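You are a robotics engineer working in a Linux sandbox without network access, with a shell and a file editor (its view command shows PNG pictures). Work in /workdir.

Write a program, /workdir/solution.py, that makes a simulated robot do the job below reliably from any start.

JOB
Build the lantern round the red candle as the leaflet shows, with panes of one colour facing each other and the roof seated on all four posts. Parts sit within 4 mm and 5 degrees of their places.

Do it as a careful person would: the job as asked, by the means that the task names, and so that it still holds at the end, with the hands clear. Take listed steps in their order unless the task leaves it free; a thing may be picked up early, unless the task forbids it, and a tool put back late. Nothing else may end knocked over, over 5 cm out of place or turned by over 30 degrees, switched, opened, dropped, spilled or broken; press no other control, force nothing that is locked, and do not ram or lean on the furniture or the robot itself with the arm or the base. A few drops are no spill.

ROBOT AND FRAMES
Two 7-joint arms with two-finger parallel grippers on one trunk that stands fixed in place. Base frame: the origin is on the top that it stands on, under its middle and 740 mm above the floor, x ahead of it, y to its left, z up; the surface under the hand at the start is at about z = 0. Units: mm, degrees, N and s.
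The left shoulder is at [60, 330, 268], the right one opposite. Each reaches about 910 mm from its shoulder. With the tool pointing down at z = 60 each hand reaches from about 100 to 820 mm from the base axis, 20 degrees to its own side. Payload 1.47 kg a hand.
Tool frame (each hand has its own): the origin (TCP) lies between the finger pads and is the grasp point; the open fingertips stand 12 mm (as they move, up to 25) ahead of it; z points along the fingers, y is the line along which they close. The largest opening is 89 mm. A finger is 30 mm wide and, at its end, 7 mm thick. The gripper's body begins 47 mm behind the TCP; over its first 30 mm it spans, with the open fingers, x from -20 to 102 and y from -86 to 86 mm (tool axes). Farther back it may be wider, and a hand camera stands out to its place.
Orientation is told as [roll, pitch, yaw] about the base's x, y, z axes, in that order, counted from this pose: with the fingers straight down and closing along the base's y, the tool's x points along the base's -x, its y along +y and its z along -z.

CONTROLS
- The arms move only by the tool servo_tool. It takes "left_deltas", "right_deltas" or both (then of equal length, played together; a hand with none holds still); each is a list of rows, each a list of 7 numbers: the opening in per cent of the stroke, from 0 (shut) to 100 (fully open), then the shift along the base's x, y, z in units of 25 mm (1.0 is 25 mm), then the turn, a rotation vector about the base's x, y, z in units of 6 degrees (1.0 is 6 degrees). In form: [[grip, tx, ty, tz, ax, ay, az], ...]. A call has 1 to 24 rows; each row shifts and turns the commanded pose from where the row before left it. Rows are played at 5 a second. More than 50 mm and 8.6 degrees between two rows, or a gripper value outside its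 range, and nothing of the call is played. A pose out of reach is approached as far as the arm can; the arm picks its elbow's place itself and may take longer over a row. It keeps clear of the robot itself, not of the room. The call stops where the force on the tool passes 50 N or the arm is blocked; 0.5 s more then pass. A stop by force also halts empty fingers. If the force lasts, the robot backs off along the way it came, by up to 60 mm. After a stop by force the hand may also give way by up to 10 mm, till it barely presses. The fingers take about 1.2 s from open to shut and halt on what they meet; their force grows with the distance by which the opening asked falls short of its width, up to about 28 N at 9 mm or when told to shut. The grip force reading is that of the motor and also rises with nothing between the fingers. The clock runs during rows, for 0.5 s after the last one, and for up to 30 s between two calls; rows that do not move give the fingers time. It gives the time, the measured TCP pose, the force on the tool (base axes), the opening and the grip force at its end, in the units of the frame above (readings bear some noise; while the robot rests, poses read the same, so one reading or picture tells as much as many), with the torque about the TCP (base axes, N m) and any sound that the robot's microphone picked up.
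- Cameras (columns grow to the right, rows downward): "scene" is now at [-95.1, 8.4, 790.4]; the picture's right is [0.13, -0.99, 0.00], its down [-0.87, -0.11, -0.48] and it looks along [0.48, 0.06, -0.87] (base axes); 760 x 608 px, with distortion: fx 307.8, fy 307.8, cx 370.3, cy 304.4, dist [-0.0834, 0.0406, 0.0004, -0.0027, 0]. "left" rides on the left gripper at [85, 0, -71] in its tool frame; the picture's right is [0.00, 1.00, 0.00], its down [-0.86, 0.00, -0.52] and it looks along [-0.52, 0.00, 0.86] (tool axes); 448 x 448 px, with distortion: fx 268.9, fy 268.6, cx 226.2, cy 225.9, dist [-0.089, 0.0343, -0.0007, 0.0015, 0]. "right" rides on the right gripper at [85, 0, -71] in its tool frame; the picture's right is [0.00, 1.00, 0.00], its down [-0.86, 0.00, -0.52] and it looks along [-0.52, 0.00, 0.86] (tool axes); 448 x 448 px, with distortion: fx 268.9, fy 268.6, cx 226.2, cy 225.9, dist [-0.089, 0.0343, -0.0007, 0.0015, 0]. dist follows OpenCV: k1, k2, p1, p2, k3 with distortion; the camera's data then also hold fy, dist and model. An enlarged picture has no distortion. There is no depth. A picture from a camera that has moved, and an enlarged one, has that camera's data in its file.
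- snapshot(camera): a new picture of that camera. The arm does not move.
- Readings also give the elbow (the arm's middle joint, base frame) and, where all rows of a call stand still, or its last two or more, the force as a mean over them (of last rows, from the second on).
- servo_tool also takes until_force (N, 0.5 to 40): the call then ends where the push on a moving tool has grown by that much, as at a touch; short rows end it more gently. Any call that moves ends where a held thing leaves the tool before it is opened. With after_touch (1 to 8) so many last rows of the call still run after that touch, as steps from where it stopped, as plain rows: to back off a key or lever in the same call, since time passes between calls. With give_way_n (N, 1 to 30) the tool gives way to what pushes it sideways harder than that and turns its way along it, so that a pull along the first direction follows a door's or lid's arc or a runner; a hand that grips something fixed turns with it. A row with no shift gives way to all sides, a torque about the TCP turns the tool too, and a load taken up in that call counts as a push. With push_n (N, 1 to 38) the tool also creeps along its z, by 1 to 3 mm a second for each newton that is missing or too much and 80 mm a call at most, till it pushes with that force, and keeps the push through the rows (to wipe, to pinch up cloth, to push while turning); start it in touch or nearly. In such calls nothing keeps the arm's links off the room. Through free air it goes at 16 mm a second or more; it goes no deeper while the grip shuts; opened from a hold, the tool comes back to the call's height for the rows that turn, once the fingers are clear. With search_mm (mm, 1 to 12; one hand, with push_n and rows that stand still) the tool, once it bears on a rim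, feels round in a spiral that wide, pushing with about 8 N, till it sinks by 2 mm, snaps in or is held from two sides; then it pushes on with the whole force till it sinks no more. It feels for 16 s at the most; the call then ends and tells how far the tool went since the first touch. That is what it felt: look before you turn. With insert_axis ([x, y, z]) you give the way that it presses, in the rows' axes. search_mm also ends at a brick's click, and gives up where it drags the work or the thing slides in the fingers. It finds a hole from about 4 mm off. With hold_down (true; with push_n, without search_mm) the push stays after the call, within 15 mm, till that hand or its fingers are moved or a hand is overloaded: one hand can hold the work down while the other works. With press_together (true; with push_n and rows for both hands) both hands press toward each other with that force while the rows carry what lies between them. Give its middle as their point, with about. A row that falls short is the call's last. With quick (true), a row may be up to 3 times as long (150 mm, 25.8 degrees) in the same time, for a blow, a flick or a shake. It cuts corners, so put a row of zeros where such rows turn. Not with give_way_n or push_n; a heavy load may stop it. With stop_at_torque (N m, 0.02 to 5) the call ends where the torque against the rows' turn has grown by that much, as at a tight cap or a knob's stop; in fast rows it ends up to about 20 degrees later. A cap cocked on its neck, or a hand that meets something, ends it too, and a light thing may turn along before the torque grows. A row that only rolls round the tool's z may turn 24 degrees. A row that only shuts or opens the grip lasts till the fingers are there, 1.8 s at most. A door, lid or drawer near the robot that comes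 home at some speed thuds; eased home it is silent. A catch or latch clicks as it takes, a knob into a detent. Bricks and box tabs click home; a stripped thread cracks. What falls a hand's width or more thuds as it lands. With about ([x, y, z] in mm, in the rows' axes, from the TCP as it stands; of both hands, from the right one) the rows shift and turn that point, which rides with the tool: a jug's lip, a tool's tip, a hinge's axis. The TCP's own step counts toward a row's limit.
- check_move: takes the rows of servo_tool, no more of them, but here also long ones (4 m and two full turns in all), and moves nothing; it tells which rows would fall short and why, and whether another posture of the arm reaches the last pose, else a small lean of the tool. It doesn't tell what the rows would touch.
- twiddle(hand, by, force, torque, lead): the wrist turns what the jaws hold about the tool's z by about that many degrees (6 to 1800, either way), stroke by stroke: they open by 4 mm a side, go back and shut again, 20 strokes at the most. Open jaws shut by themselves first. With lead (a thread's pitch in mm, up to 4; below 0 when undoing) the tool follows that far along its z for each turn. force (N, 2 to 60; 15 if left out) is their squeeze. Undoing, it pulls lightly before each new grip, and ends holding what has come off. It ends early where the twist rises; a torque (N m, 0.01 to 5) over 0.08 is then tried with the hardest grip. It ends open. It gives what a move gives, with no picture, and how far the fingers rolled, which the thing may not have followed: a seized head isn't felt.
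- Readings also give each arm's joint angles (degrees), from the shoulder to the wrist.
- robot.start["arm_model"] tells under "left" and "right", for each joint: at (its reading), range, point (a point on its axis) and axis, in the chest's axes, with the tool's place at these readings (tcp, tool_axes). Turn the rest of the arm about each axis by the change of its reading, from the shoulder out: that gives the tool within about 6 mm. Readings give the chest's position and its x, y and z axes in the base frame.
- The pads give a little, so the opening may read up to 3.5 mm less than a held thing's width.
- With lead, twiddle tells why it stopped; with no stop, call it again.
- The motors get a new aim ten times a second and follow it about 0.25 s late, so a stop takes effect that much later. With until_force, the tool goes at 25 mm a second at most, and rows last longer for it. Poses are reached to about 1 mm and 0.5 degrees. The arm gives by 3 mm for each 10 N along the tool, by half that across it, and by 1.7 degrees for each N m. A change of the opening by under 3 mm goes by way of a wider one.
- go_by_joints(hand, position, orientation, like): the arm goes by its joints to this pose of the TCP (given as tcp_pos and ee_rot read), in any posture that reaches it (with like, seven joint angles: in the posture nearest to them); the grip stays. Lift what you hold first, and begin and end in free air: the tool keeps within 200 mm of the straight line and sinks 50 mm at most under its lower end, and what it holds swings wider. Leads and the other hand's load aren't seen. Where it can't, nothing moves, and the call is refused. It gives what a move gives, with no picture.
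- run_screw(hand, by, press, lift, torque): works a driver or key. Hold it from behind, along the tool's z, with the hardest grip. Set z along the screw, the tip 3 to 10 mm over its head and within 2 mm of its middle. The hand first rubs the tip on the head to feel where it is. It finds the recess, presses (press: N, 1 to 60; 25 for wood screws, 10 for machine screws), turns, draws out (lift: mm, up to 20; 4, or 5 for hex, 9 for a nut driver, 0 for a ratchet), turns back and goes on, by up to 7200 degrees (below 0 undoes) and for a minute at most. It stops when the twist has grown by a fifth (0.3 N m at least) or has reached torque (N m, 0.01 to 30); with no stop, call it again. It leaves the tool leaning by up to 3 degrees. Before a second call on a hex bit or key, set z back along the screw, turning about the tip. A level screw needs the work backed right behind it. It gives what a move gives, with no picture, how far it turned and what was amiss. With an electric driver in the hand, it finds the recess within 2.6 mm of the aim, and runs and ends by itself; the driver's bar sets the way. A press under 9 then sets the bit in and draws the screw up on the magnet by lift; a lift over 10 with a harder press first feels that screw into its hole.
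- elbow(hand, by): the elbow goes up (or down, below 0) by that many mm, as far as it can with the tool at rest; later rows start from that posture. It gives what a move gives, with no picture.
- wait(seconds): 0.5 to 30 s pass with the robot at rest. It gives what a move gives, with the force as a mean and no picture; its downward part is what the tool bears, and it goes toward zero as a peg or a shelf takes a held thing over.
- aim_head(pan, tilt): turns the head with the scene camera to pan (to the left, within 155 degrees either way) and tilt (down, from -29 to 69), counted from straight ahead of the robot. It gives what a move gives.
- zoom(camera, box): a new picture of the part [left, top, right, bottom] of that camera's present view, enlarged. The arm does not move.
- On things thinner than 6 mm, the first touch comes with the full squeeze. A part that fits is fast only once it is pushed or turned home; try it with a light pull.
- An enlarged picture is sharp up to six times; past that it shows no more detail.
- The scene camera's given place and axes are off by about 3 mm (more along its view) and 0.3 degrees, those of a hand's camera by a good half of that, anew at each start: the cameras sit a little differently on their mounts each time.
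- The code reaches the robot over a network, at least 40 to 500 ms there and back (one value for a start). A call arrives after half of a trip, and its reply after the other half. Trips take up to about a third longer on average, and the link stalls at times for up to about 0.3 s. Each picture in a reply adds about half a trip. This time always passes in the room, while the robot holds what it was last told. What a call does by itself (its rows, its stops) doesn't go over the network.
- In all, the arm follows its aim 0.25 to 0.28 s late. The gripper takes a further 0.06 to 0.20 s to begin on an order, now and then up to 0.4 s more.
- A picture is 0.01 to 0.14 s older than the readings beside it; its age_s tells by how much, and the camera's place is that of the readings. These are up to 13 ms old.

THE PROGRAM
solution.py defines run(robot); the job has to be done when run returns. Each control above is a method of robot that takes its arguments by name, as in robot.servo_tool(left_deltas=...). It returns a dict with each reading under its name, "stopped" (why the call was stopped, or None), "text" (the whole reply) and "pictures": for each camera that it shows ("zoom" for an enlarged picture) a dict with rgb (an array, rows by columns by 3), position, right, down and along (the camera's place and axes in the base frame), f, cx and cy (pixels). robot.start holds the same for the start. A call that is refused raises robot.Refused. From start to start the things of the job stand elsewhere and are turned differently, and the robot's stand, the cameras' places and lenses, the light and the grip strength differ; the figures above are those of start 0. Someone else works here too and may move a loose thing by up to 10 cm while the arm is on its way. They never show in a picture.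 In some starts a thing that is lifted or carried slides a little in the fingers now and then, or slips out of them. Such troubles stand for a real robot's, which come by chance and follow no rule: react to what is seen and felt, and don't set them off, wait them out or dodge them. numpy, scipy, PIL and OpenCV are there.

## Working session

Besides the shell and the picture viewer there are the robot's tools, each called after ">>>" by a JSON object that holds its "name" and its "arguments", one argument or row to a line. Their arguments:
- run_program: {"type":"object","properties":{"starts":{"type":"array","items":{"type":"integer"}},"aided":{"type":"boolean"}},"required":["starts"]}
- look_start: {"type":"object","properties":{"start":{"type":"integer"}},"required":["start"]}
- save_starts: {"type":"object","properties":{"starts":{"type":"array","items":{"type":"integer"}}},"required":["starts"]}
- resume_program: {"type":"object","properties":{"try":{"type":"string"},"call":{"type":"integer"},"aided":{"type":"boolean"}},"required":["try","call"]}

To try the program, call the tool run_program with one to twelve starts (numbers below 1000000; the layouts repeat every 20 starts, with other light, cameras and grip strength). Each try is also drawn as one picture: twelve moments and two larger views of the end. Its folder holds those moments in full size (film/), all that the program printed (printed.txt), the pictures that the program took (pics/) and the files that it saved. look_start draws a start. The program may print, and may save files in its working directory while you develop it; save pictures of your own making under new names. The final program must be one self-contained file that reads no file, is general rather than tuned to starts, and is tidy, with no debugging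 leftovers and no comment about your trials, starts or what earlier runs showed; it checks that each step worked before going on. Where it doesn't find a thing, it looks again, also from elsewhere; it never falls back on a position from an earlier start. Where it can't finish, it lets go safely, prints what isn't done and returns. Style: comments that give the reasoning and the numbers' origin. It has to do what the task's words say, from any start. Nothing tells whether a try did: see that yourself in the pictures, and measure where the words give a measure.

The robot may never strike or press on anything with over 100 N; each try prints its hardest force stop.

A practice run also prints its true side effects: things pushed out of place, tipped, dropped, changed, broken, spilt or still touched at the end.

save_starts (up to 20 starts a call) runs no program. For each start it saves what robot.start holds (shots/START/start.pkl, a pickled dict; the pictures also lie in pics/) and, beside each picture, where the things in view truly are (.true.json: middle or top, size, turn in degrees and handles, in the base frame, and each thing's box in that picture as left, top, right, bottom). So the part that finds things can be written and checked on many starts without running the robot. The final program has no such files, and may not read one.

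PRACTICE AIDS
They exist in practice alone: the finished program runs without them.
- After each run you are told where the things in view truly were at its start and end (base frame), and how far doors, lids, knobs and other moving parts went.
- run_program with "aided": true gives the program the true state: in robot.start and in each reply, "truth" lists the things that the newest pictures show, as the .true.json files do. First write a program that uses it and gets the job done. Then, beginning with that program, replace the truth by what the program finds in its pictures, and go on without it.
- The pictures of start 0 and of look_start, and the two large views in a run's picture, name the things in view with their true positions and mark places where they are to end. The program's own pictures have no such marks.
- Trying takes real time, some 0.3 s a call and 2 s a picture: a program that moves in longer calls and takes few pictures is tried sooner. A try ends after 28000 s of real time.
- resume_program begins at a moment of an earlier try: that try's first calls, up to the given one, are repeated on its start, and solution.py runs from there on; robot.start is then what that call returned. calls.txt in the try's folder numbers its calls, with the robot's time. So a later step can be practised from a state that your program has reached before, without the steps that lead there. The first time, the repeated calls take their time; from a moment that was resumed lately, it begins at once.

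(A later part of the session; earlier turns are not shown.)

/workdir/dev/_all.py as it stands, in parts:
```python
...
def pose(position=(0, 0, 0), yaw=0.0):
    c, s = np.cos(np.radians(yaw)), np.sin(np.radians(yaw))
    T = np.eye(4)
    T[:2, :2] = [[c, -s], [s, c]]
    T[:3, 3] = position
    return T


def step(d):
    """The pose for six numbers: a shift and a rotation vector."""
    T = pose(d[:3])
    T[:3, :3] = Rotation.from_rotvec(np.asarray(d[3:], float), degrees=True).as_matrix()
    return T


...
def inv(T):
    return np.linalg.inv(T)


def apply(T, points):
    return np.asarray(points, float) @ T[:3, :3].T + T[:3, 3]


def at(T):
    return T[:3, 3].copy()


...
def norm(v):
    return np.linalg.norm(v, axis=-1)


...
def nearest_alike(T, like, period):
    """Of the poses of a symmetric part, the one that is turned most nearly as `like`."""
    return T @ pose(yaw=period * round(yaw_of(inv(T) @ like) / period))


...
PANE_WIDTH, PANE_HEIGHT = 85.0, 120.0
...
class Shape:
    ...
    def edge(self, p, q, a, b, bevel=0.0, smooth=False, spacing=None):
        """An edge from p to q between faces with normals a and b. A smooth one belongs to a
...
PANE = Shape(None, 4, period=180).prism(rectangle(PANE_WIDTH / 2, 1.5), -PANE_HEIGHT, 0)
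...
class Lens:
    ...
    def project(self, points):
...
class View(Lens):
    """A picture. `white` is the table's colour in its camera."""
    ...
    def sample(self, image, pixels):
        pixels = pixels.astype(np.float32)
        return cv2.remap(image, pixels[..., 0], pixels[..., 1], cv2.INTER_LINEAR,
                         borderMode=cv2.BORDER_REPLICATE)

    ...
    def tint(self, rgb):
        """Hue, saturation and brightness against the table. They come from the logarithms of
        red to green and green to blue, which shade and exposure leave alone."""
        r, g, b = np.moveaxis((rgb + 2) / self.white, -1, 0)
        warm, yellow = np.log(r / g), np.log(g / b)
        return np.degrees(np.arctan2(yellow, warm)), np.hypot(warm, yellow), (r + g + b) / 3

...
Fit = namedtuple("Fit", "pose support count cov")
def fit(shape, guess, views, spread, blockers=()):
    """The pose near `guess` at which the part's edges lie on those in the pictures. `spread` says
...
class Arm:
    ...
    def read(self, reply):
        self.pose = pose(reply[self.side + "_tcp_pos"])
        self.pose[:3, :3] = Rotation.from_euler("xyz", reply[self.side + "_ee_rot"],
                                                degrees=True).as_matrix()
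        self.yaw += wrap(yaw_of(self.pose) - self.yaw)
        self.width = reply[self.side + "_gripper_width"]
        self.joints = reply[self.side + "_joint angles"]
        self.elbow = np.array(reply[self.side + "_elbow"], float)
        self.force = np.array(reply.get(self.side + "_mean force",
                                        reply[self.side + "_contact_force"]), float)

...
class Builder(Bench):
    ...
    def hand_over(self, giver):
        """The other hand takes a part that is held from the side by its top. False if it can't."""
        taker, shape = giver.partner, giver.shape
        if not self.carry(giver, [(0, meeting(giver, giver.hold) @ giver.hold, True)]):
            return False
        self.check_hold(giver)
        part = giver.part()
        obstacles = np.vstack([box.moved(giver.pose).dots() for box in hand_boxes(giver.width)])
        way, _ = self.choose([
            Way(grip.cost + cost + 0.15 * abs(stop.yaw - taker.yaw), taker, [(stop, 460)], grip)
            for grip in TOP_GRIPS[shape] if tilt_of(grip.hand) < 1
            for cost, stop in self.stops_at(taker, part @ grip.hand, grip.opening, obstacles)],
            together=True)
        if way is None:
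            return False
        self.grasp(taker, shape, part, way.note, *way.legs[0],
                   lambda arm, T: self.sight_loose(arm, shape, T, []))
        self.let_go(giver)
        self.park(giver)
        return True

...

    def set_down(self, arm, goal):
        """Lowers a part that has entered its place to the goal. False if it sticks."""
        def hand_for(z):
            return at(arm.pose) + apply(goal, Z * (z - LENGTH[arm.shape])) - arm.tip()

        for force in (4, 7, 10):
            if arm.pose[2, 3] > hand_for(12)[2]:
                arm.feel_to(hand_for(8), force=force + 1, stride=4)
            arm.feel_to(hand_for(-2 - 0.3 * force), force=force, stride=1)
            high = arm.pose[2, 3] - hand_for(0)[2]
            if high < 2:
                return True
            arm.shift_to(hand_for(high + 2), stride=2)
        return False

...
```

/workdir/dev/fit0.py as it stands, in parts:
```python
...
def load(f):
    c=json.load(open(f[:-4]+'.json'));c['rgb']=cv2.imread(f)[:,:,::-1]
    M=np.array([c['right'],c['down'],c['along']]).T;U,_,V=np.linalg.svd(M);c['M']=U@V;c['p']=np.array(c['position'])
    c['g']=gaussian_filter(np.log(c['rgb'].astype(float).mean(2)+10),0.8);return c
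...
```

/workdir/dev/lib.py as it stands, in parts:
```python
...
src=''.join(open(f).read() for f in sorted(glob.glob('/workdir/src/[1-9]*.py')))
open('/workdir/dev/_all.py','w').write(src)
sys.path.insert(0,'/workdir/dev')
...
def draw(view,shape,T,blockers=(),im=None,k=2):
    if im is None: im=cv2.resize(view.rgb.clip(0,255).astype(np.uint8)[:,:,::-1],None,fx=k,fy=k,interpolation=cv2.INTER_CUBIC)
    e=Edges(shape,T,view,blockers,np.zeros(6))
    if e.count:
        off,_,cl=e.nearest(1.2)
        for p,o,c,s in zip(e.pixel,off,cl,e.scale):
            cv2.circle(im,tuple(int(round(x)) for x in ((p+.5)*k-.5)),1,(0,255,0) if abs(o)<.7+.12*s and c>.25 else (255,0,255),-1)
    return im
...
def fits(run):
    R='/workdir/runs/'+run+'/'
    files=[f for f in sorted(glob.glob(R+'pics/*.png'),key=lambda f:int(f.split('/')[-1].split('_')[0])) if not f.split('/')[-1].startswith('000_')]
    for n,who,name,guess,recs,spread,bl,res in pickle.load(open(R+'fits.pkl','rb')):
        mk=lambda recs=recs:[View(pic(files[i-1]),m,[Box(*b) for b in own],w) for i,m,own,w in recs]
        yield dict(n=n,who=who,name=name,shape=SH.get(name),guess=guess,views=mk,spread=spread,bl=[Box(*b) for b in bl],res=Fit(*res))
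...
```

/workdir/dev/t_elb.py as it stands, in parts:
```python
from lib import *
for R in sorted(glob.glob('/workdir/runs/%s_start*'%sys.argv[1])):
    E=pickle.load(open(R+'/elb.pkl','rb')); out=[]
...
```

View /tmp/m.png

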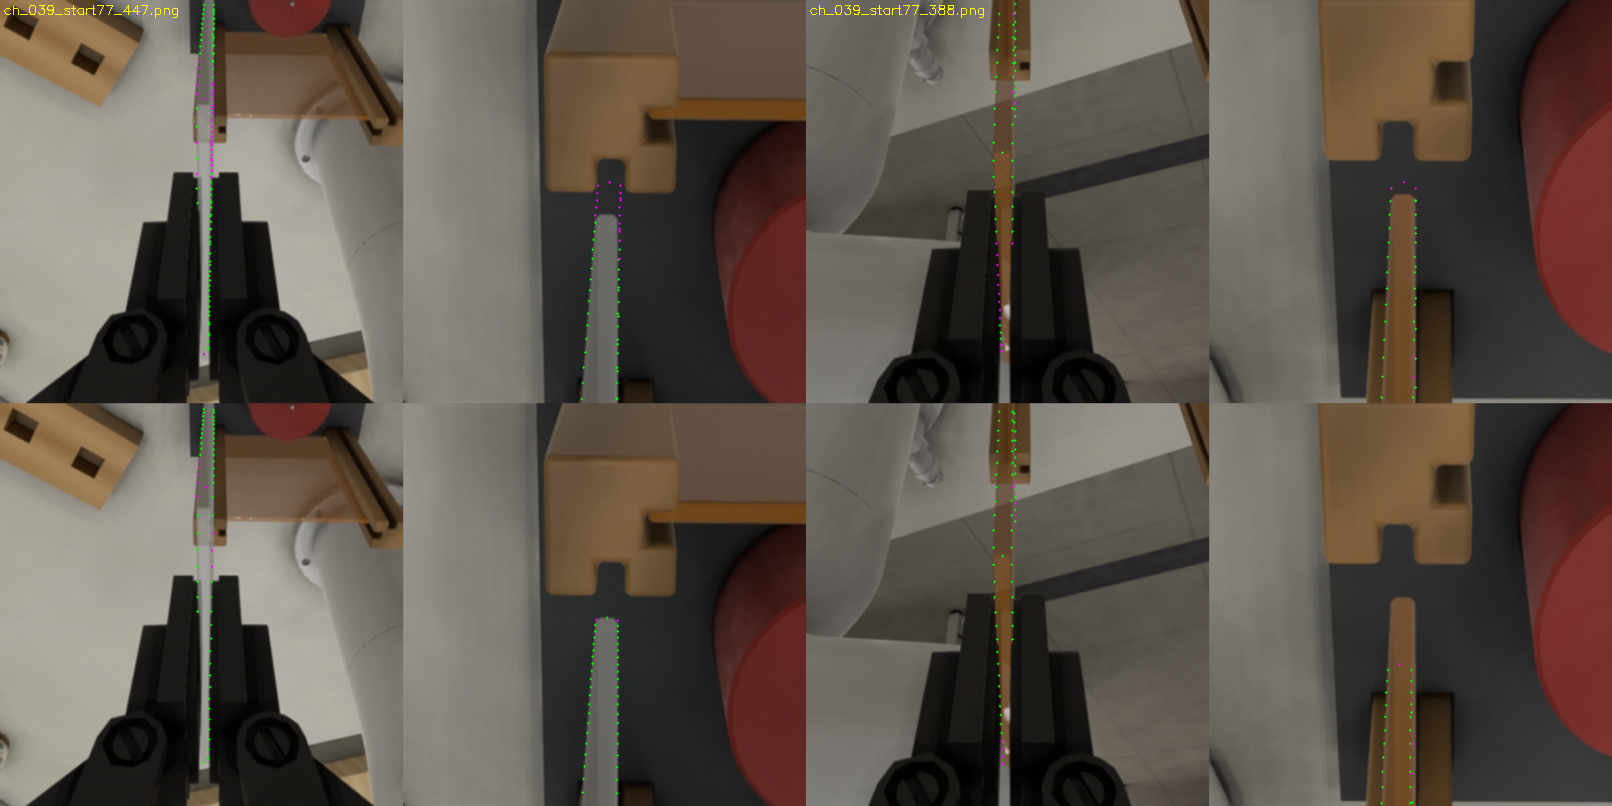

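```bash
cd /workdir; sed -n 160,332p src/30_vision.py; sed -n 1,139p src/20_parts.py
```

```text
    middle, extent = corners.mean(0), np.ptp(corners, axis=0)
    period = shape.period if tilt_of(rest) < 1 else 180
    found = []
    for seed in seeds(view, mask, middle[2], extent):
        score, T = max((overlap(view, mask, shape, pose(seed, yaw) @ shifted(rest, -middle), 70)
                        for yaw in np.arange(0, period, 10)), key=lambda r: r[0])
        if score < 0.6 * least:
            continue
        for change in (6, 3, 1.5):
            pivot = pose(shape.corners(T).mean(0))
            score, T = max((overlap(view, mask, shape, pivot @ pose(yaw=a) @ inv(pivot) @ T, 12)
                            for a in (0, -change, change)), key=lambda r: r[0])
        if score > least:
            found.append((score, T))
    found.sort(key=lambda r: -r[0])
    return [T for i, (_, T) in enumerate(found) if all(apart(T, U) > 15 for _, U in found[:i])]


class Edges:
    """The edges that a part at a pose should show in a view, and the picture across each."""

    STEP = 0.5           # pixels between samples across an edge
    FAINT = 0.02         # contrast per pixel that counts half; the grain is a fifth of it

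    def __init__(self, shape, T, view, blockers, spread):
        point, tangent, a, b = np.split(shape.samples[:, :12], 4, axis=1)
        bevel, smooth = shape.samples[:, 12:13], shape.samples[:, 13] > 0
        sight = unit(apply(inv(T), at(view.frame)) - point)
        faces = np.c_[(sight * a).sum(1), (sight * b).sum(1)]
        rim = faces.min(1) <= 0
        out = unit(np.cross(tangent, sight))
        out *= np.where((out * (a + b)).sum(1) < 0, -1, 1)[:, None]
        # A rounded edge shows its outline a little inside the sharp one.
        point = point + bevel * (np.where(rim[:, None], out, unit(a + b)) - a - b)
        keep = (faces.max(1) > 0) & (rim | ~smooth) & view.shows(apply(T, point), blockers)
        if len(shape.boxes) > 1:
            for box in shape.placed(T, -4.5):
                keep &= ~box.hides(at(view.frame), apply(T, point))
        self.count = keep.sum()
        if not self.count:
            return
        point, tangent, out, rim, smooth = (n[keep] for n in (point, tangent, out, rim, smooth))
        # How surely each should show: less so between two faces of one colour, on a curved
        # face's shiny flank, in the shade along the table, and behind what stands on the part.
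        place = apply(T, point)
        self.due = np.where(rim & ~smooth & (place[:, 2] > 5), 1.0, shape.inner)
        for box in shape.load:
            self.due[box.moved(T).hides(at(view.frame), place)] = 0.1
        self.pixel = view.project(apply(T, point))
        along = unit(view.project(apply(T, point + 0.1 * tangent)) - self.pixel)
        outward = view.project(apply(T, point + out)) - self.pixel
        self.normal = np.c_[-along[:, 1], along[:, 0]]
        self.normal *= np.where((outward * self.normal).sum(1) < 0, -1, 1)[:, None]
        self.scale = norm(outward)
        # How far each edge moves across itself for a step in each of the six pose numbers.
        self.slope = np.stack([((view.project(apply(T @ step(d), point)) - self.pixel)
                                * self.normal).sum(1) * 20 for d in np.eye(6) / 20], 1)
        reach = int(np.clip(2.5 * norm(self.slope * spread).max() + 5, 0, 110))
        self.offsets = np.arange(-reach, reach + 0.1, self.STEP)
        line = self.pixel[:, None] + self.normal[:, None] * self.offsets[None, :, None]
        colour = np.mean([view.sample(view.rgb, line + along[:, None] * d) for d in (-1, 0, 1)], 0)
        change = norm(ndimage.gaussian_filter1d(colour, 1.2, axis=1, order=1)) / self.STEP / 1.73
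        before, after = np.roll(change, 1, 1), np.roll(change, -1, 1)
        self.where = self.offsets + self.STEP * np.clip(
            (after - before) / (2 * (2 * change - before - after) + 1e-9), -0.5, 0.5)
        contrast = change / (colour.mean(2) + 20)
        self.weight = contrast ** 2 / (contrast ** 2 + self.FAINT ** 2)
        self.weight *= (change > before) & (change >= after)
        # The weak echo that sharpening leaves beside a strong edge is no edge.
        self.weight *= change > 0.3 * ndimage.maximum_filter1d(change, 17, axis=1)
        self.weight *= ((line > 0) & (line < view.size - 1)).all(2)
        self.plain = self.weight.copy()
        if shape.paint:
            painted = view.sample(view.mask(shape.paint), line)
            inner = np.maximum(np.roll(painted, 4, 1), np.roll(painted, 7, 1))
            outer = np.roll(painted, -6, 1)
            # Shade or a pane in front may dull the paint, so it is no more than a preference.
            self.weight *= (0.4 + 0.6 * inner) * np.where(rim[:, None], 1 - 0.3 * outer,
                                                          0.5 + 0.25 * outer)

    def scores(self, steps, width):
        """How well the edges agree with the picture for many small changes of the pose."""
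        cells = 2 * round(width / self.STEP / 2) + 1
        field = ndimage.maximum_filter1d(self.weight, cells, axis=1, mode="constant")
        field = ndimage.uniform_filter1d(field, cells, axis=1, mode="constant")
        index = np.round((steps @ self.slope.T - self.offsets[0]) / self.STEP).astype(int)
        return field[np.arange(self.count), index.clip(0, len(self.offsets) - 1)].sum(1)

    def nearest(self, width):
        """For each point: how far off its edge in the picture is, how much it counts, and how
        clear it is whatever its colour."""
        best = (self.weight * np.exp(-0.5 * (self.offsets / width) ** 2)).argmax(1)
        rows = np.arange(self.count)
        return self.where[rows, best], self.weight[rows, best], self.plain[rows, best]


# support: the share of the expected edge points that were found; cov: of the six pose numbers.
Fit = namedtuple("Fit", "pose support count cov")


def fit(shape, guess, views, spread, blockers=()):
    """The pose near `guess` at which the part's edges lie on those in the pictures. `spread` says
    how far each of the six pose numbers (in the part's own axes) may be off; 0 holds it fixed."""
    spread = np.maximum(np.array(spread, float), 1e-4)

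    def measure(T, reach):
        return [e for e in (Edges(shape, T, v, blockers, reach) for v in views) if e.count]

    # Parallel edges make many false matches, so the whole range is sampled first, and then ever
    # closer round the best samples.
    edges = measure(guess, spread)
    if not edges:
        return Fit(guess, 0.0, 0, np.diag(spread ** 2))
    random = np.random.default_rng(0)
    best = np.zeros((1, 6))
    for share in (1, 0.4, 0.2, 0.1, 0.05):
        steps = best[random.integers(len(best), size=2000)]
        steps = np.r_[best, steps + random.normal(size=steps.shape) * spread * share]
        score = sum(e.scores(steps, max(1.5, 0.3 * share * np.median(norm(e.slope * spread))))
                    for e in edges) - ((steps / spread) ** 2).sum(1) / 4
        best = steps[np.argsort(-score)[:30]]
    T = guess @ step(best[0])
    for width in (3, 2, 1.2, 1.2):
        edges = measure(T, 0 * spread)
        if not edges:
            return Fit(guess, 0.0, 0, np.diag(spread ** 2))
        off, clear, plain = np.concatenate([e.nearest(width) for e in edges], 1)
        slope = np.vstack([e.slope for e in edges])
        slack = 0.7 + 0.12 * np.concatenate([e.scale for e in edges])
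        change, drift = np.zeros(6), unstep(inv(guess) @ T)
        for _ in range(5):
            rest = (off - slope @ change) / slack
            # Neighbouring points share their errors, so each counts for less than it might.
            weight = 2 * clear / slack ** 2 / (1 + (rest * 1.8 / width) ** 2) ** 2
            cov = inv(slope.T @ (slope * weight[:, None]) + np.diag(spread ** -2))
            change = cov @ (slope.T @ (weight * off) - drift / spread ** 2)
        T = T @ step(change)
    due = np.concatenate([e.due for e in edges])
    return Fit(T, np.average((abs(rest) < 1) & (plain > 0.25), weights=due), len(rest), cov)


def groove_turn(post, views, blockers=()):
    """The post's pose, turned so that its grooves face +x and +y; None if the notches in its top
    aren't plain to see."""
    marks = np.zeros(4)
    for side in range(4):
        found = [Edges(GROOVE, post @ pose(yaw=90 * side), v, blockers, np.zeros(6)) for v in views]
        clear = [clear * (abs(off) < 1 + 0.4 * e.scale)
                 for e in found if e.count for off, clear, _ in [e.nearest(1 + 0.4 * e.scale.mean())]]
        marks[side] = np.concatenate(clear).mean() if clear else 0
    pairs = marks + np.roll(marks, -1)
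    second, first = np.argsort(pairs)[-2:]
    return post @ pose(yaw=90 * first) if pairs[first] - pairs[second] > 0.2 else None


def calibrate(sightings, foot):
    """The correction to a hand camera's stated pose that lets all its sightings (view, fit) of
    the foot agree on one foot flat on the table. Gives it, the foot and the worst misfit."""
    # Readings of the hand's place are good to 0.15 mm; the mount is off by 2 mm and 0.2 degrees.
    jitter = np.diag(np.square([0.15, 0.15, 0.2, 0.04, 0.04, 0.04]))
    mount_spread = np.array([2, 2, 2, 0.25, 0.25, 0.25])
    whiten = [inv(np.linalg.cholesky(found.cov + jitter)) for _, found in sightings]

    def misfits(p):
        place = pose([p[0], p[1], 0], p[2])
        return np.array([w @ unstep(inv(view.stated @ step(p[3:]) @ inv(view.frame) @ found.pose)
                                    @ place) for (view, found), w in zip(sightings, whiten)])

    p = least_squares(lambda p: np.r_[misfits(p).ravel(), p[3:] / mount_spread],
                      np.r_[at(foot)[:2], yaw_of(foot), np.zeros(6)], loss="soft_l1", f_scale=2).x
    return step(p[3:]), pose([p[0], p[1], 0], p[2]), abs(misfits(p)).max()


# ----------------------------------------------------------------------------------------------
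# The kit. All sizes were measured on the parts in enlarged pictures.
# ----------------------------------------------------------------------------------------------

FOOT_TOP = 24.0
SOCKET = 48.0            # from the foot's middle to a socket's, along either side
SOCKET_DEPTH = 16.0
RECESS_DEPTH = 8.0
CANDLE_HEIGHT = 70.0
POST_LENGTH = 150.0
POST_TOP = FOOT_TOP - SOCKET_DEPTH + POST_LENGTH
GROOVE_FLOOR = 5.0       # from a post's axis; grooves are 4 mm wide and 4 mm deep
PANE_WIDTH, PANE_HEIGHT = 85.0, 120.0
ROOF_HEIGHT = 65.0
ROOF_SOCKET_DEPTH = 10.0
RACK_TOP, RACK_FLOOR = 30.0, 8.0
POST_HOLES = (-82.5, -27.5, 27.5, 82.5)
PANE_SLOTS = (-66.0, -22.0, 22.0, 66.0)


def rectangle(a, b, middle=(0, 0)):
    return np.array([(a, -b), (a, b), (-a, b), (-a, -b)], float) + middle


def circle(radius):
    angle = np.radians(np.arange(0, 360, 7.5))
    return radius * np.c_[np.cos(angle), np.sin(angle)]


class Shape:
    """A part as a camera sees it: points on its edges, and the solids that fill its outline."""

    def __init__(self, paint, spacing, period=360, inner=0.4):
        self.paint, self.spacing, self.period = paint, spacing, period
        self.inner = inner                 # how surely edges within the outline show
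        self.samples = np.zeros((0, 14))   # point, tangent, both faces' normals, bevel, smooth
        self.solids = []                   # corner points of convex pieces
        self.boxes = []                    # the same pieces, roughly, for hiding and clearance
        self.load = []                     # room where other parts may stand on it

    def edge(self, p, q, a, b, bevel=0.0, smooth=False, spacing=None):
        """An edge from p to q between faces with normals a and b. A smooth one belongs to a
        curved face and shows only where it is the outline."""
        p, q = np.array(p, float), np.array(q, float)
        count = max(1, round(norm(q - p) / (spacing or self.spacing)))
        rows = [np.r_[p + (q - p) * (i + 0.5) / count, unit(q - p), a, b, bevel, smooth]
                for i in range(count)]
        self.samples = np.vstack([self.samples, rows])
        return self

    def prism(self, outline, low, high, bevel=0.0, rim_spacing=None, taper=1.0):
        """A piece whose top is `taper` times its base. One that stands on another has no
        underside."""
        base, top = (np.c_[outline * k, [z] * len(outline)] for k, z in ((1, low), (taper, high)))
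        sides = unit(np.cross(np.roll(base, -1, 0) - base, top - base))
        for i, side in enumerate(sides):
            j, last = (i + 1) % len(sides), sides[i - 1]
            self.edge(top[i], top[j], side, Z, bevel, spacing=rim_spacing)
            self.edge(base[i], base[j], side, side if self.solids else -Z, bevel, spacing=rim_spacing)
            smooth = side @ last > 0.9
            self.edge(base[i], top[i], side, last, 0 if smooth else bevel, smooth)
        self.solids.append(np.r_[base, top])
        box = np.r_[base, top] if taper == 1 else np.r_[base * [0, 0, 1], (base + top) / 2]
        self.boxes.append(Box.between(box.min(0), box.max(0)))
        return self

    def pocket(self, outline, z, face=Z):
        """The rim of a hole in a level face."""
        for p, q in zip(outline, np.roll(outline, -1, 0)):
            self.edge([*p, z], [*q, z], unit(np.cross(Z, [*(q - p), 0])), face, spacing=3.5)
        return self

    def placed(self, T, margin=0.0):
        return [box.moved(T).grown(margin) for box in self.boxes]

    def corners(self, T):
        return apply(T, np.vstack(self.solids))


def make_foot():
    shape = Shape("dark", 4, period=90, inner=1).prism(rectangle(66, 66), 0, FOOT_TOP)
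    for middle in rectangle(SOCKET, SOCKET):
        shape.pocket(rectangle(9.5, 9.5, middle), FOOT_TOP)
    return shape.pocket(circle(26), FOOT_TOP)


def make_roof():
    """A plate with sockets underneath, a hipped top that leaves a ledge, and a chamfered knob."""
    shape = Shape("copper", 4, period=90).prism(rectangle(66, 66), -ROOF_HEIGHT, -52)
    for middle in rectangle(SOCKET, SOCKET):
        shape.pocket(rectangle(10.5, 10.5, middle), -ROOF_HEIGHT, -Z)
    shape.prism(rectangle(62, 62), -52, -24, taper=17 / 62)
    return shape.prism(circle(14), -24, -2.6).pocket(circle(11.3), 0)


def make_rack(a, b, holes, height):
    shape = Shape("wood", 5, period=180).prism(rectangle(a, b), 0, RACK_TOP)
    shape.load = [Box.between([x - holes[1], -holes[2], RACK_TOP], [x + holes[1], holes[2], height])
                  for x in holes[0]]
    return shape


def make_groove():
    """The edges that a groove in its +x face adds to a post."""
    shape = Shape(None, 0.6)
    shape.edge([GROOVE_FLOOR, -1.4, 0], [GROOVE_FLOOR, 1.4, 0], X, Z)
    for side in (-1, 1):
        shape.edge([5.6, 2 * side, 0], [8.0, 2 * side, 0], -side * Y, Z)
    return shape


# The foot and the racks have their origin under their middle. Parts that get carried have it in
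# the middle of their top, where the fingers hold them. A post's grooves face its +x and +y; a
# pane's width runs along its x.
FOOT = make_foot()
POST_RACK = make_rack(110, 35, (POST_HOLES, 11, 11), RACK_FLOOR + POST_LENGTH)
PANE_RACK = make_rack(90, 55, (PANE_SLOTS, 5, 44), RACK_FLOOR + PANE_HEIGHT)
CANDLE = Shape("red", 4, period=1, inner=0.25).prism(circle(25), -CANDLE_HEIGHT, 0, bevel=1.0)
POST = Shape("wood", 5, period=90).prism(rectangle(9, 9), -POST_LENGTH, 0, 0.6, rim_spacing=1.2)
PANE = Shape(None, 4, period=180).prism(rectangle(PANE_WIDTH / 2, 1.5), -PANE_HEIGHT, 0)
ROOF = make_roof()
GROOVE = make_groove()

NAMES = {FOOT: "foot", POST_RACK: "post block", PANE_RACK: "pane block", CANDLE: "candle",
         POST: "post", PANE: "pane", ROOF: "roof"}
LENGTH = {CANDLE: CANDLE_HEIGHT, POST: POST_LENGTH, PANE: PANE_HEIGHT, ROOF: ROOF_HEIGHT}
RACKS = {POST: POST_RACK, PANE: PANE_RACK}


def middle_of(shape, T):
    return apply(T, -LENGTH[shape] / 2 * Z)


def flipped(shape, T):
    """The pose with the part's other end as its top."""
    return T @ pose(-LENGTH[shape] * Z) @ turn(X, 180)
```

```bash
cd /workdir; cat > /tmp/h.py <<'E'
import sys; sys.path.insert(0,'/workdir/dev')
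from lib import *
import re,time,copy
P2=copy.deepcopy(PANE)
for sx in (-1,1):
    for z,nz in ((0,Z),(-PANE_HEIGHT,-Z)):
        P2.edge([sx*PANE_WIDTH/2,-1,z],[sx*PANE_WIDTH/2,1,z],sx*X,nz,spacing=0.2)
runs=[r.split('/')[-1] for r in sorted(glob.glob('/workdir/runs/%s_start*'%sys.argv[1]))]
for run in runs:
    E=pickle.load(open('/workdir/runs/%s/elb.pkl'%run,'rb')); seen=set()
    L=open('/workdir/runs/%s/log.txt'%run).read().split('\n')
    for f in fits(run):
        if f['who']!='check_hold' or f['n'] in seen or f['name']!='pane': continue
        seen.add(f['n'])
        if (run.endswith('117') and f['n']>450) or (run.endswith('57') and f['n']>480): continue
        views=f['views']()
        if len(views)<2: continue
        r=[e for e in E if e[0]<=f['n']][-1][3]
        Ps=[]
        for s in ('left','right'):
            P=pose(r[s+'_tcp_pos']); P[:3,:3]=Rotation.from_euler('xyz',r[s+'_ee_rot'],degrees=True).as_matrix(); Ps.append(P)
        P=min(Ps,key=lambda P:norm(at(P)-at(f['guess']))); hold=inv(P)@f['guess']
        def search(shape,enough):
            best=Fit(f['guess'],0.5,0,None); k=0
            for angle in sorted(range(-24,25,4),key=abs):
                for along in (0,-4,4):
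                    found=fit(shape,P@step([along,0,0,0,angle,0])@hold,views,f['spread']); k+=1
                    if found.support>best.support+0.05: best=found
                if best.support>enough: break
            return best,k
        (a,_),(b,k)=search(PANE,0.65),search(P2,0.8)
        misses=0; on=False
        for l in L:
            if l.startswith('[') and int(l[1:].split()[0])>f['n']:
                if '  miss' in l: misses+=1
                if 'enter False' in l or 'set_down' in l: break
        d=apply(inv(a.pose)@b.pose,-120*Z)+120*Z
        print(run[-3:],f['n'],'old %.2f n%d new %.2f n%d k%d'%(a.support,a.count,b.support,b.count,k),'tip',d,'misses',misses,flush=True)
        if abs(d[0])>1.2:
            im=np.vstack([np.hstack([draw(v,P2,T,k=1) for v in views]) for T in (a.pose,b.pose)])
            cv2.imwrite('/tmp/ch_%s_%d.png'%(run,f['n']),im)
E
rm -f /tmp/ch_*; (timeout 570 python3 /tmp/h.py 039 > /tmp/h1.txt &  timeout 570 python3 /tmp/h.py 035 > /tmp/h2.txt; wait); cat /tmp/h1.txt /tmp/h2.txt
```

```text
117 388 old 0.91 n107 new 0.92 n136 k3 tip [-0.47 -0.03  0.16] misses 0
137 407 old 0.97 n111 new 0.96 n140 k3 tip [-0.39 -0.03  1.43] misses 0
137 473 old 0.95 n79 new 0.96 n99 k3 tip [-0.01 -0.   -0.01] misses 0
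137 487 old 0.91 n79 new 0.92 n99 k3 tip [-0.  0. -0.] misses 1
137 504 old 0.87 n92 new 0.89 n112 k3 tip [-0.01  0.   -0.  ] misses 0
137 558 old 0.99 n113 new 1.00 n143 k3 tip [-0.25 -0.03  0.7 ] misses 0
137 621 old 0.98 n103 new 0.98 n133 k3 tip [ 0.05 -0.    0.22] misses 0
t60 275 old 0.92 n112 new 0.93 n142 k3 tip [-0.04 -0.   -0.3 ] misses 0
t60 321 old 0.91 n121 new 0.93 n151 k3 tip [-0.28  0.01  0.75] misses 0
t60 365 old 0.98 n107 new 0.99 n135 k3 tip [ 0.03 -0.   -0.07] misses 0
t60 449 old 0.97 n105 new 0.98 n135 k3 tip [-0.04  0.01 -0.06] misses 0
t74 383 old 0.97 n115 new 0.96 n141 k3 tip [-2.22 -0.04  0.38] misses 0
t74 430 old 0.94 n105 new 0.91 n134 k3 tip [-1.75 -0.05  0.42] misses 0
t74 478 old 0.92 n105 new 0.94 n134 k3 tip [-0.22 -0.02  1.2 ] misses 0
t74 526 old 0.99 n102 new 0.92 n132 k3 tip [-0.08  0.01  0.42] misses 1
t75 480 old 0.97 n109 new 0.98 n139 k3 tip [ 0.   -0.   -0.01] misses 0
t75 527 old 0.97 n125 new 0.97 n151 k3 tip [-0.46  0.04  1.67] misses 0
t75 576 old 0.98 n111 new 0.98 n139 k3 tip [-0.26 -0.01  0.75] misses 0
t75 624 old 0.96 n105 new 0.90 n135 k3 tip [-0.01 -0.    0.13] misses 0
t77 327 old 0.85 n140 new 0.88 n163 k3 tip [0.99 0.02 0.27] misses 0
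t77 388 old 0.77 n100 new 0.83 n120 k3 tip [-1.41  0.02  0.37] misses 0
t77 447 old 0.69 n156 new 0.87 n136 k6 tip [-4.47  0.43  1.28] misses 5
t77 472 old 0.86 n110 new 0.88 n141 k6 tip [-2.18  0.13 -0.17] misses 0
t77 534 old 0.72 n152 new 0.83 n139 k12 tip [-3.85  0.17 -0.93] misses 5
t77 559 old 0.83 n101 new 0.82 n133 k3 tip [-2.31  0.16  0.33] misses 2
t78 297 old 0.94 n106 new 0.85 n129 k3 tip [-3.27 -0.06  0.64] misses 0
t78 343 old 0.78 n99 new 0.82 n181 k3 tip [ 2.37 -0.36 -1.05] misses 1
t78 404 old 0.91 n106 new 0.88 n140 k3 tip [2.93 0.03 0.26] misses 2
t78 456 old 0.82 n98 new 0.83 n132 k12 tip [2.85 0.15 0.27] misses 5
t78 483 old 0.87 n126 new 0.81 n136 k3 tip [-1.52  0.43  1.3 ] misses 6
t78 513 old 0.86 n132 new 0.89 n163 k3 tip [ 2.04  0.03 -0.83] misses 0
t79 336 old 0.91 n108 new 0.96 n146 k3 tip [ 1.08  0.04 -0.46] misses 0
t79 384 old 0.95 n117 new 0.96 n146 k3 tip [-0.57  0.01  1.61] misses 0
t79 435 old 0.95 n107 new 0.91 n129 k3 tip [-3.25  0.1   1.38] misses 0
t79 482 old 0.91 n100 new 0.88 n131 k3 tip [ 0.95 -0.02  0.87] misses 1
t97 354 old 0.95 n112 new 0.96 n142 k3 tip [-1.53  0.05  0.7 ] misses 0
t97 418 old 0.88 n90 new 0.87 n108 k3 tip [ 0.13 -0.    0.25] misses 0
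t97 477 old 1.00 n104 new 1.00 n134 k3 tip [0.02 0.   0.08] misses 0
t97 539 old 0.97 n103 new 0.96 n133 k3 tip [0.03 0.   0.11] misses 0
t99 387 old 0.86 n119 new 0.88 n149 k3 tip [ 0.01 -0.   -0.02] misses 0
t99 434 old 0.88 n130 new 0.92 n158 k3 tip [-0.01 -0.01 -0.15] misses 0
t99 481 old 0.95 n174 new 0.94 n154 k3 tip [-0.08  0.05  0.52] misses 0
t99 528 old 0.94 n99 new 0.89 n129 k3 tip [ 0.16  0.01 -0.69] misses 1
t40 315 old 0.90 n123 new 0.91 n153 k3 tip [-0.09 -0.    0.5 ] misses 0
t40 360 old 0.88 n125 new 0.90 n155 k3 tip [-0.02 -0.    0.01] misses 1
t40 409 old 0.94 n106 new 0.96 n131 k3 tip [ 0.09 -0.   -0.46] misses 0
t40 454 old 0.94 n100 new 0.95 n130 k3 tip [ 0.02 -0.   -0.03] misses 0
t41 281 old 0.84 n104 new 0.85 n163 k3 tip [-0.14  0.29 -0.25] misses 0
t41 328 old 0.87 n112 new 0.86 n165 k3 tip [-0.45  0.02  1.4 ] misses 1
t41 380 old 0.94 n102 new 0.85 n183 k3 tip [ 0.8   0.21 -1.11] misses 2
t41 433 old 0.88 n98 new 0.87 n129 k3 tip [ 1.18 -0.02 -0.02] misses 1
t43 286 old 0.92 n105 new 0.99 n137 k3 tip [ 2.1  -0.05 -0.9 ] misses 1
t43 349 old 0.92 n107 new 0.95 n135 k3 tip [-1.19  0.    0.03] misses 0
t43 398 old 0.91 n148 new 0.95 n165 k3 tip [-0.42  0.    1.2 ] misses 1
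t43 445 old 0.91 n138 new 0.87 n168 k3 tip [-0.44  0.    1.08] misses 0
t44 352 old 0.92 n107 new 0.94 n137 k3 tip [-0.03 -0.    0.03] misses 0
t44 397 old 0.96 n111 new 0.97 n141 k3 tip [-0.04  0.    0.07] misses 0
t44 444 old 0.99 n106 new 1.00 n132 k3 tip [-0.13  0.    0.69] misses 0
t44 493 old 0.96 n102 new 0.92 n128 k3 tip [-0.06  0.    0.38] misses 0
t45 271 old 0.93 n107 new 0.94 n136 k3 tip [-0.04  0.    0.09] misses 1
t45 321 old 0.98 n107 new 0.98 n136 k3 tip [-0.02  0.    0.02] misses 0
t45 366 old 0.96 n107 new 0.97 n137 k3 tip [-0.12 -0.02  0.66] misses 0
t45 411 old 0.98 n102 new 0.91 n132 k3 tip [-0.02  0.    0.11] misses 0
t46 311 old 0.97 n102 new 0.99 n140 k3 tip [ 0.36  0.05 -1.87] misses 1
t46 360 old 0.92 n105 new 0.94 n133 k3 tip [-0.43  0.02 -0.18] misses 0
t46 407 old 0.96 n105 new 1.00 n132 k3 tip [-0.17  0.02  0.57] misses 0
t46 454 old 0.91 n105 new 0.86 n135 k3 tip [-0.15  0.06  0.28] misses 0
t47 308 old 0.87 n112 new 0.89 n140 k3 tip [-0.04 -0.    0.06] misses 0
t47 356 old 0.86 n105 new 0.90 n157 k3 tip [-0.85 -0.09  0.26] misses 0
t47 402 old 0.90 n115 new 0.90 n145 k3 tip [ 0.16 -0.   -0.83] misses 1
t47 451 old 0.93 n109 new 0.93 n159 k3 tip [-0.23  0.04  1.1 ] misses 1
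t49 304 old 0.97 n109 new 0.98 n139 k3 tip [-0.16 -0.    0.75] misses 0
t49 350 old 0.97 n108 new 0.98 n135 k3 tip [-0.14 -0.    0.67] misses 0
t49 398 old 0.93 n109 new 0.93 n139 k3 tip [-0.03  0.01  0.06] misses 0
t49 444 old 0.98 n104 new 0.98 n134 k3 tip [-0.05  0.    0.14] misses 0
t50 282 old 0.94 n105 new 0.95 n135 k3 tip [ 0.   -0.   -0.02] misses 0
t50 334 old 0.91 n105 new 0.93 n135 k3 tip [-0.02 -0.    0.01] misses 0
t50 385 old 0.98 n104 new 0.98 n132 k3 tip [-0.07  0.01  0.32] misses 1
t50 433 old 0.96 n97 new 0.95 n128 k3 tip [-0.21  0.06  1.03] misses 0
t51 341 old 0.95 n113 new 0.98 n144 k3 tip [-0.34  0.01  1.15] misses 2
t51 391 old 0.93 n108 new 0.94 n138 k3 tip [ 0.    0.   -0.02] misses 0
t51 436 old 0.70 n104 new 0.77 n134 k39 tip [ 0.02  0.   -0.05] misses 0
t51 482 old 0.97 n102 new 0.91 n134 k3 tip [-0.08  0.02 -0.05] misses 0
```

```bash
cd /workdir; python3 - <<'E'
import cv2,glob,numpy as np
fs=sorted(glob.glob('/tmp/ch_*.png')); ims=[]
for f in fs:
    im=cv2.imread(f)[:,448:]
    c=np.vstack([im[110:370,150:300],im[448+110:448+370,150:300]]); c=np.ascontiguousarray(c)
    cv2.putText(c,f.split('start')[1][:-4],(2,12),0,0.5,(0,255,255)); ims.append(c)
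while len(ims)%8: ims.append(0*ims[0])
cv2.imwrite('/tmp/m.png',np.vstack([np.hstack(ims[i:i+8]) for i in range(0,len(ims),8)])); print(len(fs))
E
```

```text
16
```

View /tmp/m.png

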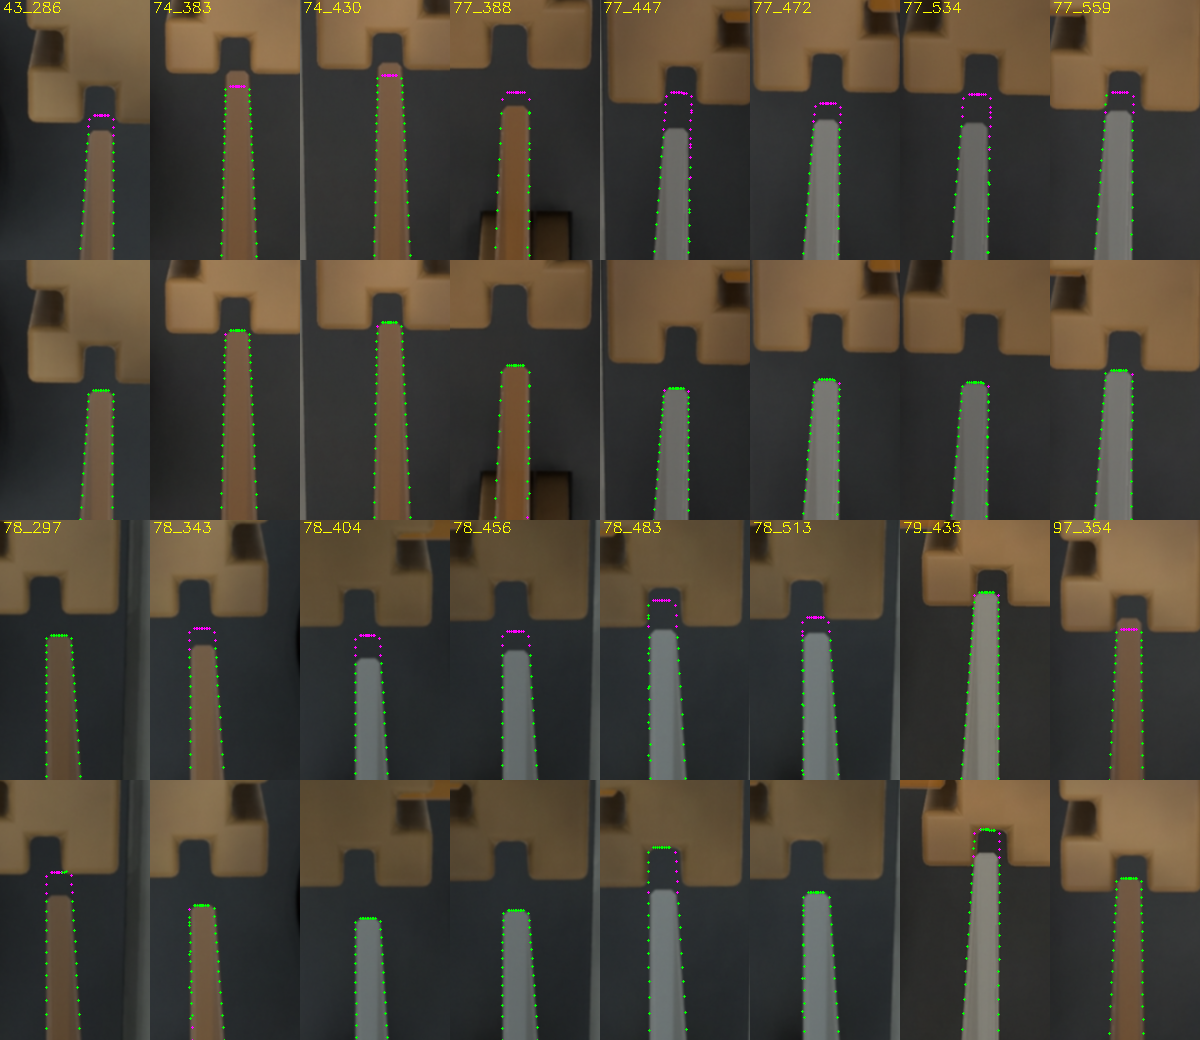

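```bash
cd /workdir; cat > /tmp/h.py <<'E'
import sys; sys.path.insert(0,'/workdir/dev')
from lib import *
import re,time,copy
_m=View.mask
def mask(s,p):
    if p=='pale':
        if 'pale' not in s.__dict__: s.pale=(s.tint(s.rgb)[2]>0.45).astype(np.float32)
        return s.pale
    return _m(s,p)
View.mask=mask
def mk(zs,paint,sp=0.2):
    P2=copy.deepcopy(PANE); P2.paint=paint
    for sx in (-1,1):
        for z,nz in zs:
            P2.edge([sx*PANE_WIDTH/2,-1,z],[sx*PANE_WIDTH/2,1,z],sx*X,nz,spacing=sp)
    return P2
both=((0,Z),(-PANE_HEIGHT,-Z))
V={'old':(PANE,0.65),'both':(mk(both,None),0.8),'bothP':(mk(both,'pale'),0.8),'low':(mk(both[1:],None),0.8),'lowP':(mk(both[1:],'pale'),0.8)}
runs=[r.split('/')[-1] for a in sys.argv[1:] for r in sorted(glob.glob('/workdir/runs/%s'%a))]
for run in runs:
    E=pickle.load(open('/workdir/runs/%s/elb.pkl'%run,'rb')); seen=set()
    for f in fits(run):
        if f['who']!='check_hold' or f['n'] in seen or f['name']!='pane': continue
        seen.add(f['n'])
        if (run.endswith('117') and f['n']>450) or (run.endswith('57') and f['n']>480): continue
        views=f['views']()
        if len(views)<2: continue
        r=[e for e in E if e[0]<=f['n']][-1][3]
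        Ps=[]
        for s in ('left','right'):
            P=pose(r[s+'_tcp_pos']); P[:3,:3]=Rotation.from_euler('xyz',r[s+'_ee_rot'],degrees=True).as_matrix(); Ps.append(P)
        P=min(Ps,key=lambda P:norm(at(P)-at(f['guess']))); hold=inv(P)@f['guess']
        def search(shape,enough):
            best=Fit(f['guess'],0.5,0,None); k=0
            for angle in sorted(range(-24,25,4),key=abs):
                for along in (0,-4,4):
                    found=fit(shape,P@step([along,0,0,0,angle,0])@hold,views,f['spread']); k+=1
                    if found.support>best.support+0.05: best=found
                if best.support>enough: break
            return best
        # true tip: walk along the lower edge in view 2 until it turns dark
        v=views[1]; out=''
        for name,(sh,en) in V.items():
            b=search(sh,en); T=nearest_alike(b.pose,P,180)
            xs=np.arange(-30,-54,-0.1); pts=apply(T,np.c_[xs,0*xs,0*xs-120])
            g=v.sample(v.rgb,v.project(pts)[None])[0].mean(1); dg=np.diff(ndimage.gaussian_filter1d(g,2))
            tip=xs[dg.argmin()]-0.05+42.5
            out+='%s %.2f e%5.1f z%4.1f | '%(name,b.support,tip,(inv(f['guess'])@b.pose)[2,3])
        print(run[-3:],f['n'],out,flush=True)
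E
(timeout 570 python3 /tmp/h.py '039_start*' > /tmp/h1.txt &  timeout 570 python3 /tmp/h.py '035_start*' > /tmp/h2.txt; wait); python3 - <<'E'
import re,numpy as np
L=open('/tmp/h1.txt').read().split('\n')+open('/tmp/h2.txt').read().split('\n'); L=[l for l in L if l]
e=np.array([[float(x) for x in re.findall(r' e\s*(-?[\d.]+)',l)] for l in L]); z=np.array([[float(x) for x in re.findall(r' z\s*(-?[\d.]+)',l)] for l in L])
print(len(L),(abs(e)>0.8).sum(0),(abs(e)>2).sum(0),z.mean(0),z.std(0))
for l,r in zip(L,e):
    if abs(r[1:]).max()>0.8: print(l)
E
```

```text
83 [20  4  1  4  0] [5 3 1 2 0] [0.05783133 0.29759036 0.25662651 0.09759036 0.00843373] [0.39610163 0.68283179 0.61117954 0.40981215 0.37002273]
t77 327 old 0.85 e  1.2 z 0.4 | both 0.88 e -0.1 z 0.7 | bothP 0.89 e -0.1 z 0.7 | low 0.86 e  2.5 z 0.3 | lowP 0.87 e -0.1 z 0.7 | 
t78 297 old 0.94 e  0.0 z 0.6 | both 0.85 e  2.7 z 1.3 | bothP 0.92 e -0.1 z 0.7 | low 0.95 e -0.1 z-0.1 | lowP 0.95 e -0.1 z 0.6 | 
t78 404 old 0.91 e  2.7 z 0.4 | both 0.88 e  0.0 z 0.6 | bothP 0.85 e  2.3 z 0.2 | low 0.97 e  0.0 z 0.6 | lowP 0.97 e  0.0 z-0.2 | 
t78 483 old 0.87 e  3.3 z-0.3 | both 0.81 e  4.6 z 1.0 | bothP 0.89 e  0.0 z-0.6 | low 0.80 e  4.6 z-0.7 | lowP 0.95 e  0.0 z 0.5 | 
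t79 435 old 0.95 e  0.0 z 0.1 | both 0.91 e  2.7 z 1.4 | bothP 0.93 e  0.0 z 0.7 | low 0.96 e  0.0 z 0.1 | lowP 0.96 e  0.0 z 0.1 | 
t41 328 old 0.87 e  1.5 z-0.2 | both 0.86 e  1.5 z 1.2 | bothP 0.91 e -0.1 z 1.1 | low 0.84 e  1.5 z 1.1 | lowP 0.87 e -0.1 z 0.4 | 
t44 352 old 0.92 e -0.1 z 0.4 | both 0.94 e -0.1 z 0.4 | bothP 0.93 e -0.1 z 0.4 | low 0.89 e  1.7 z-0.2 | lowP 0.92 e -0.1 z 0.3 | 
```

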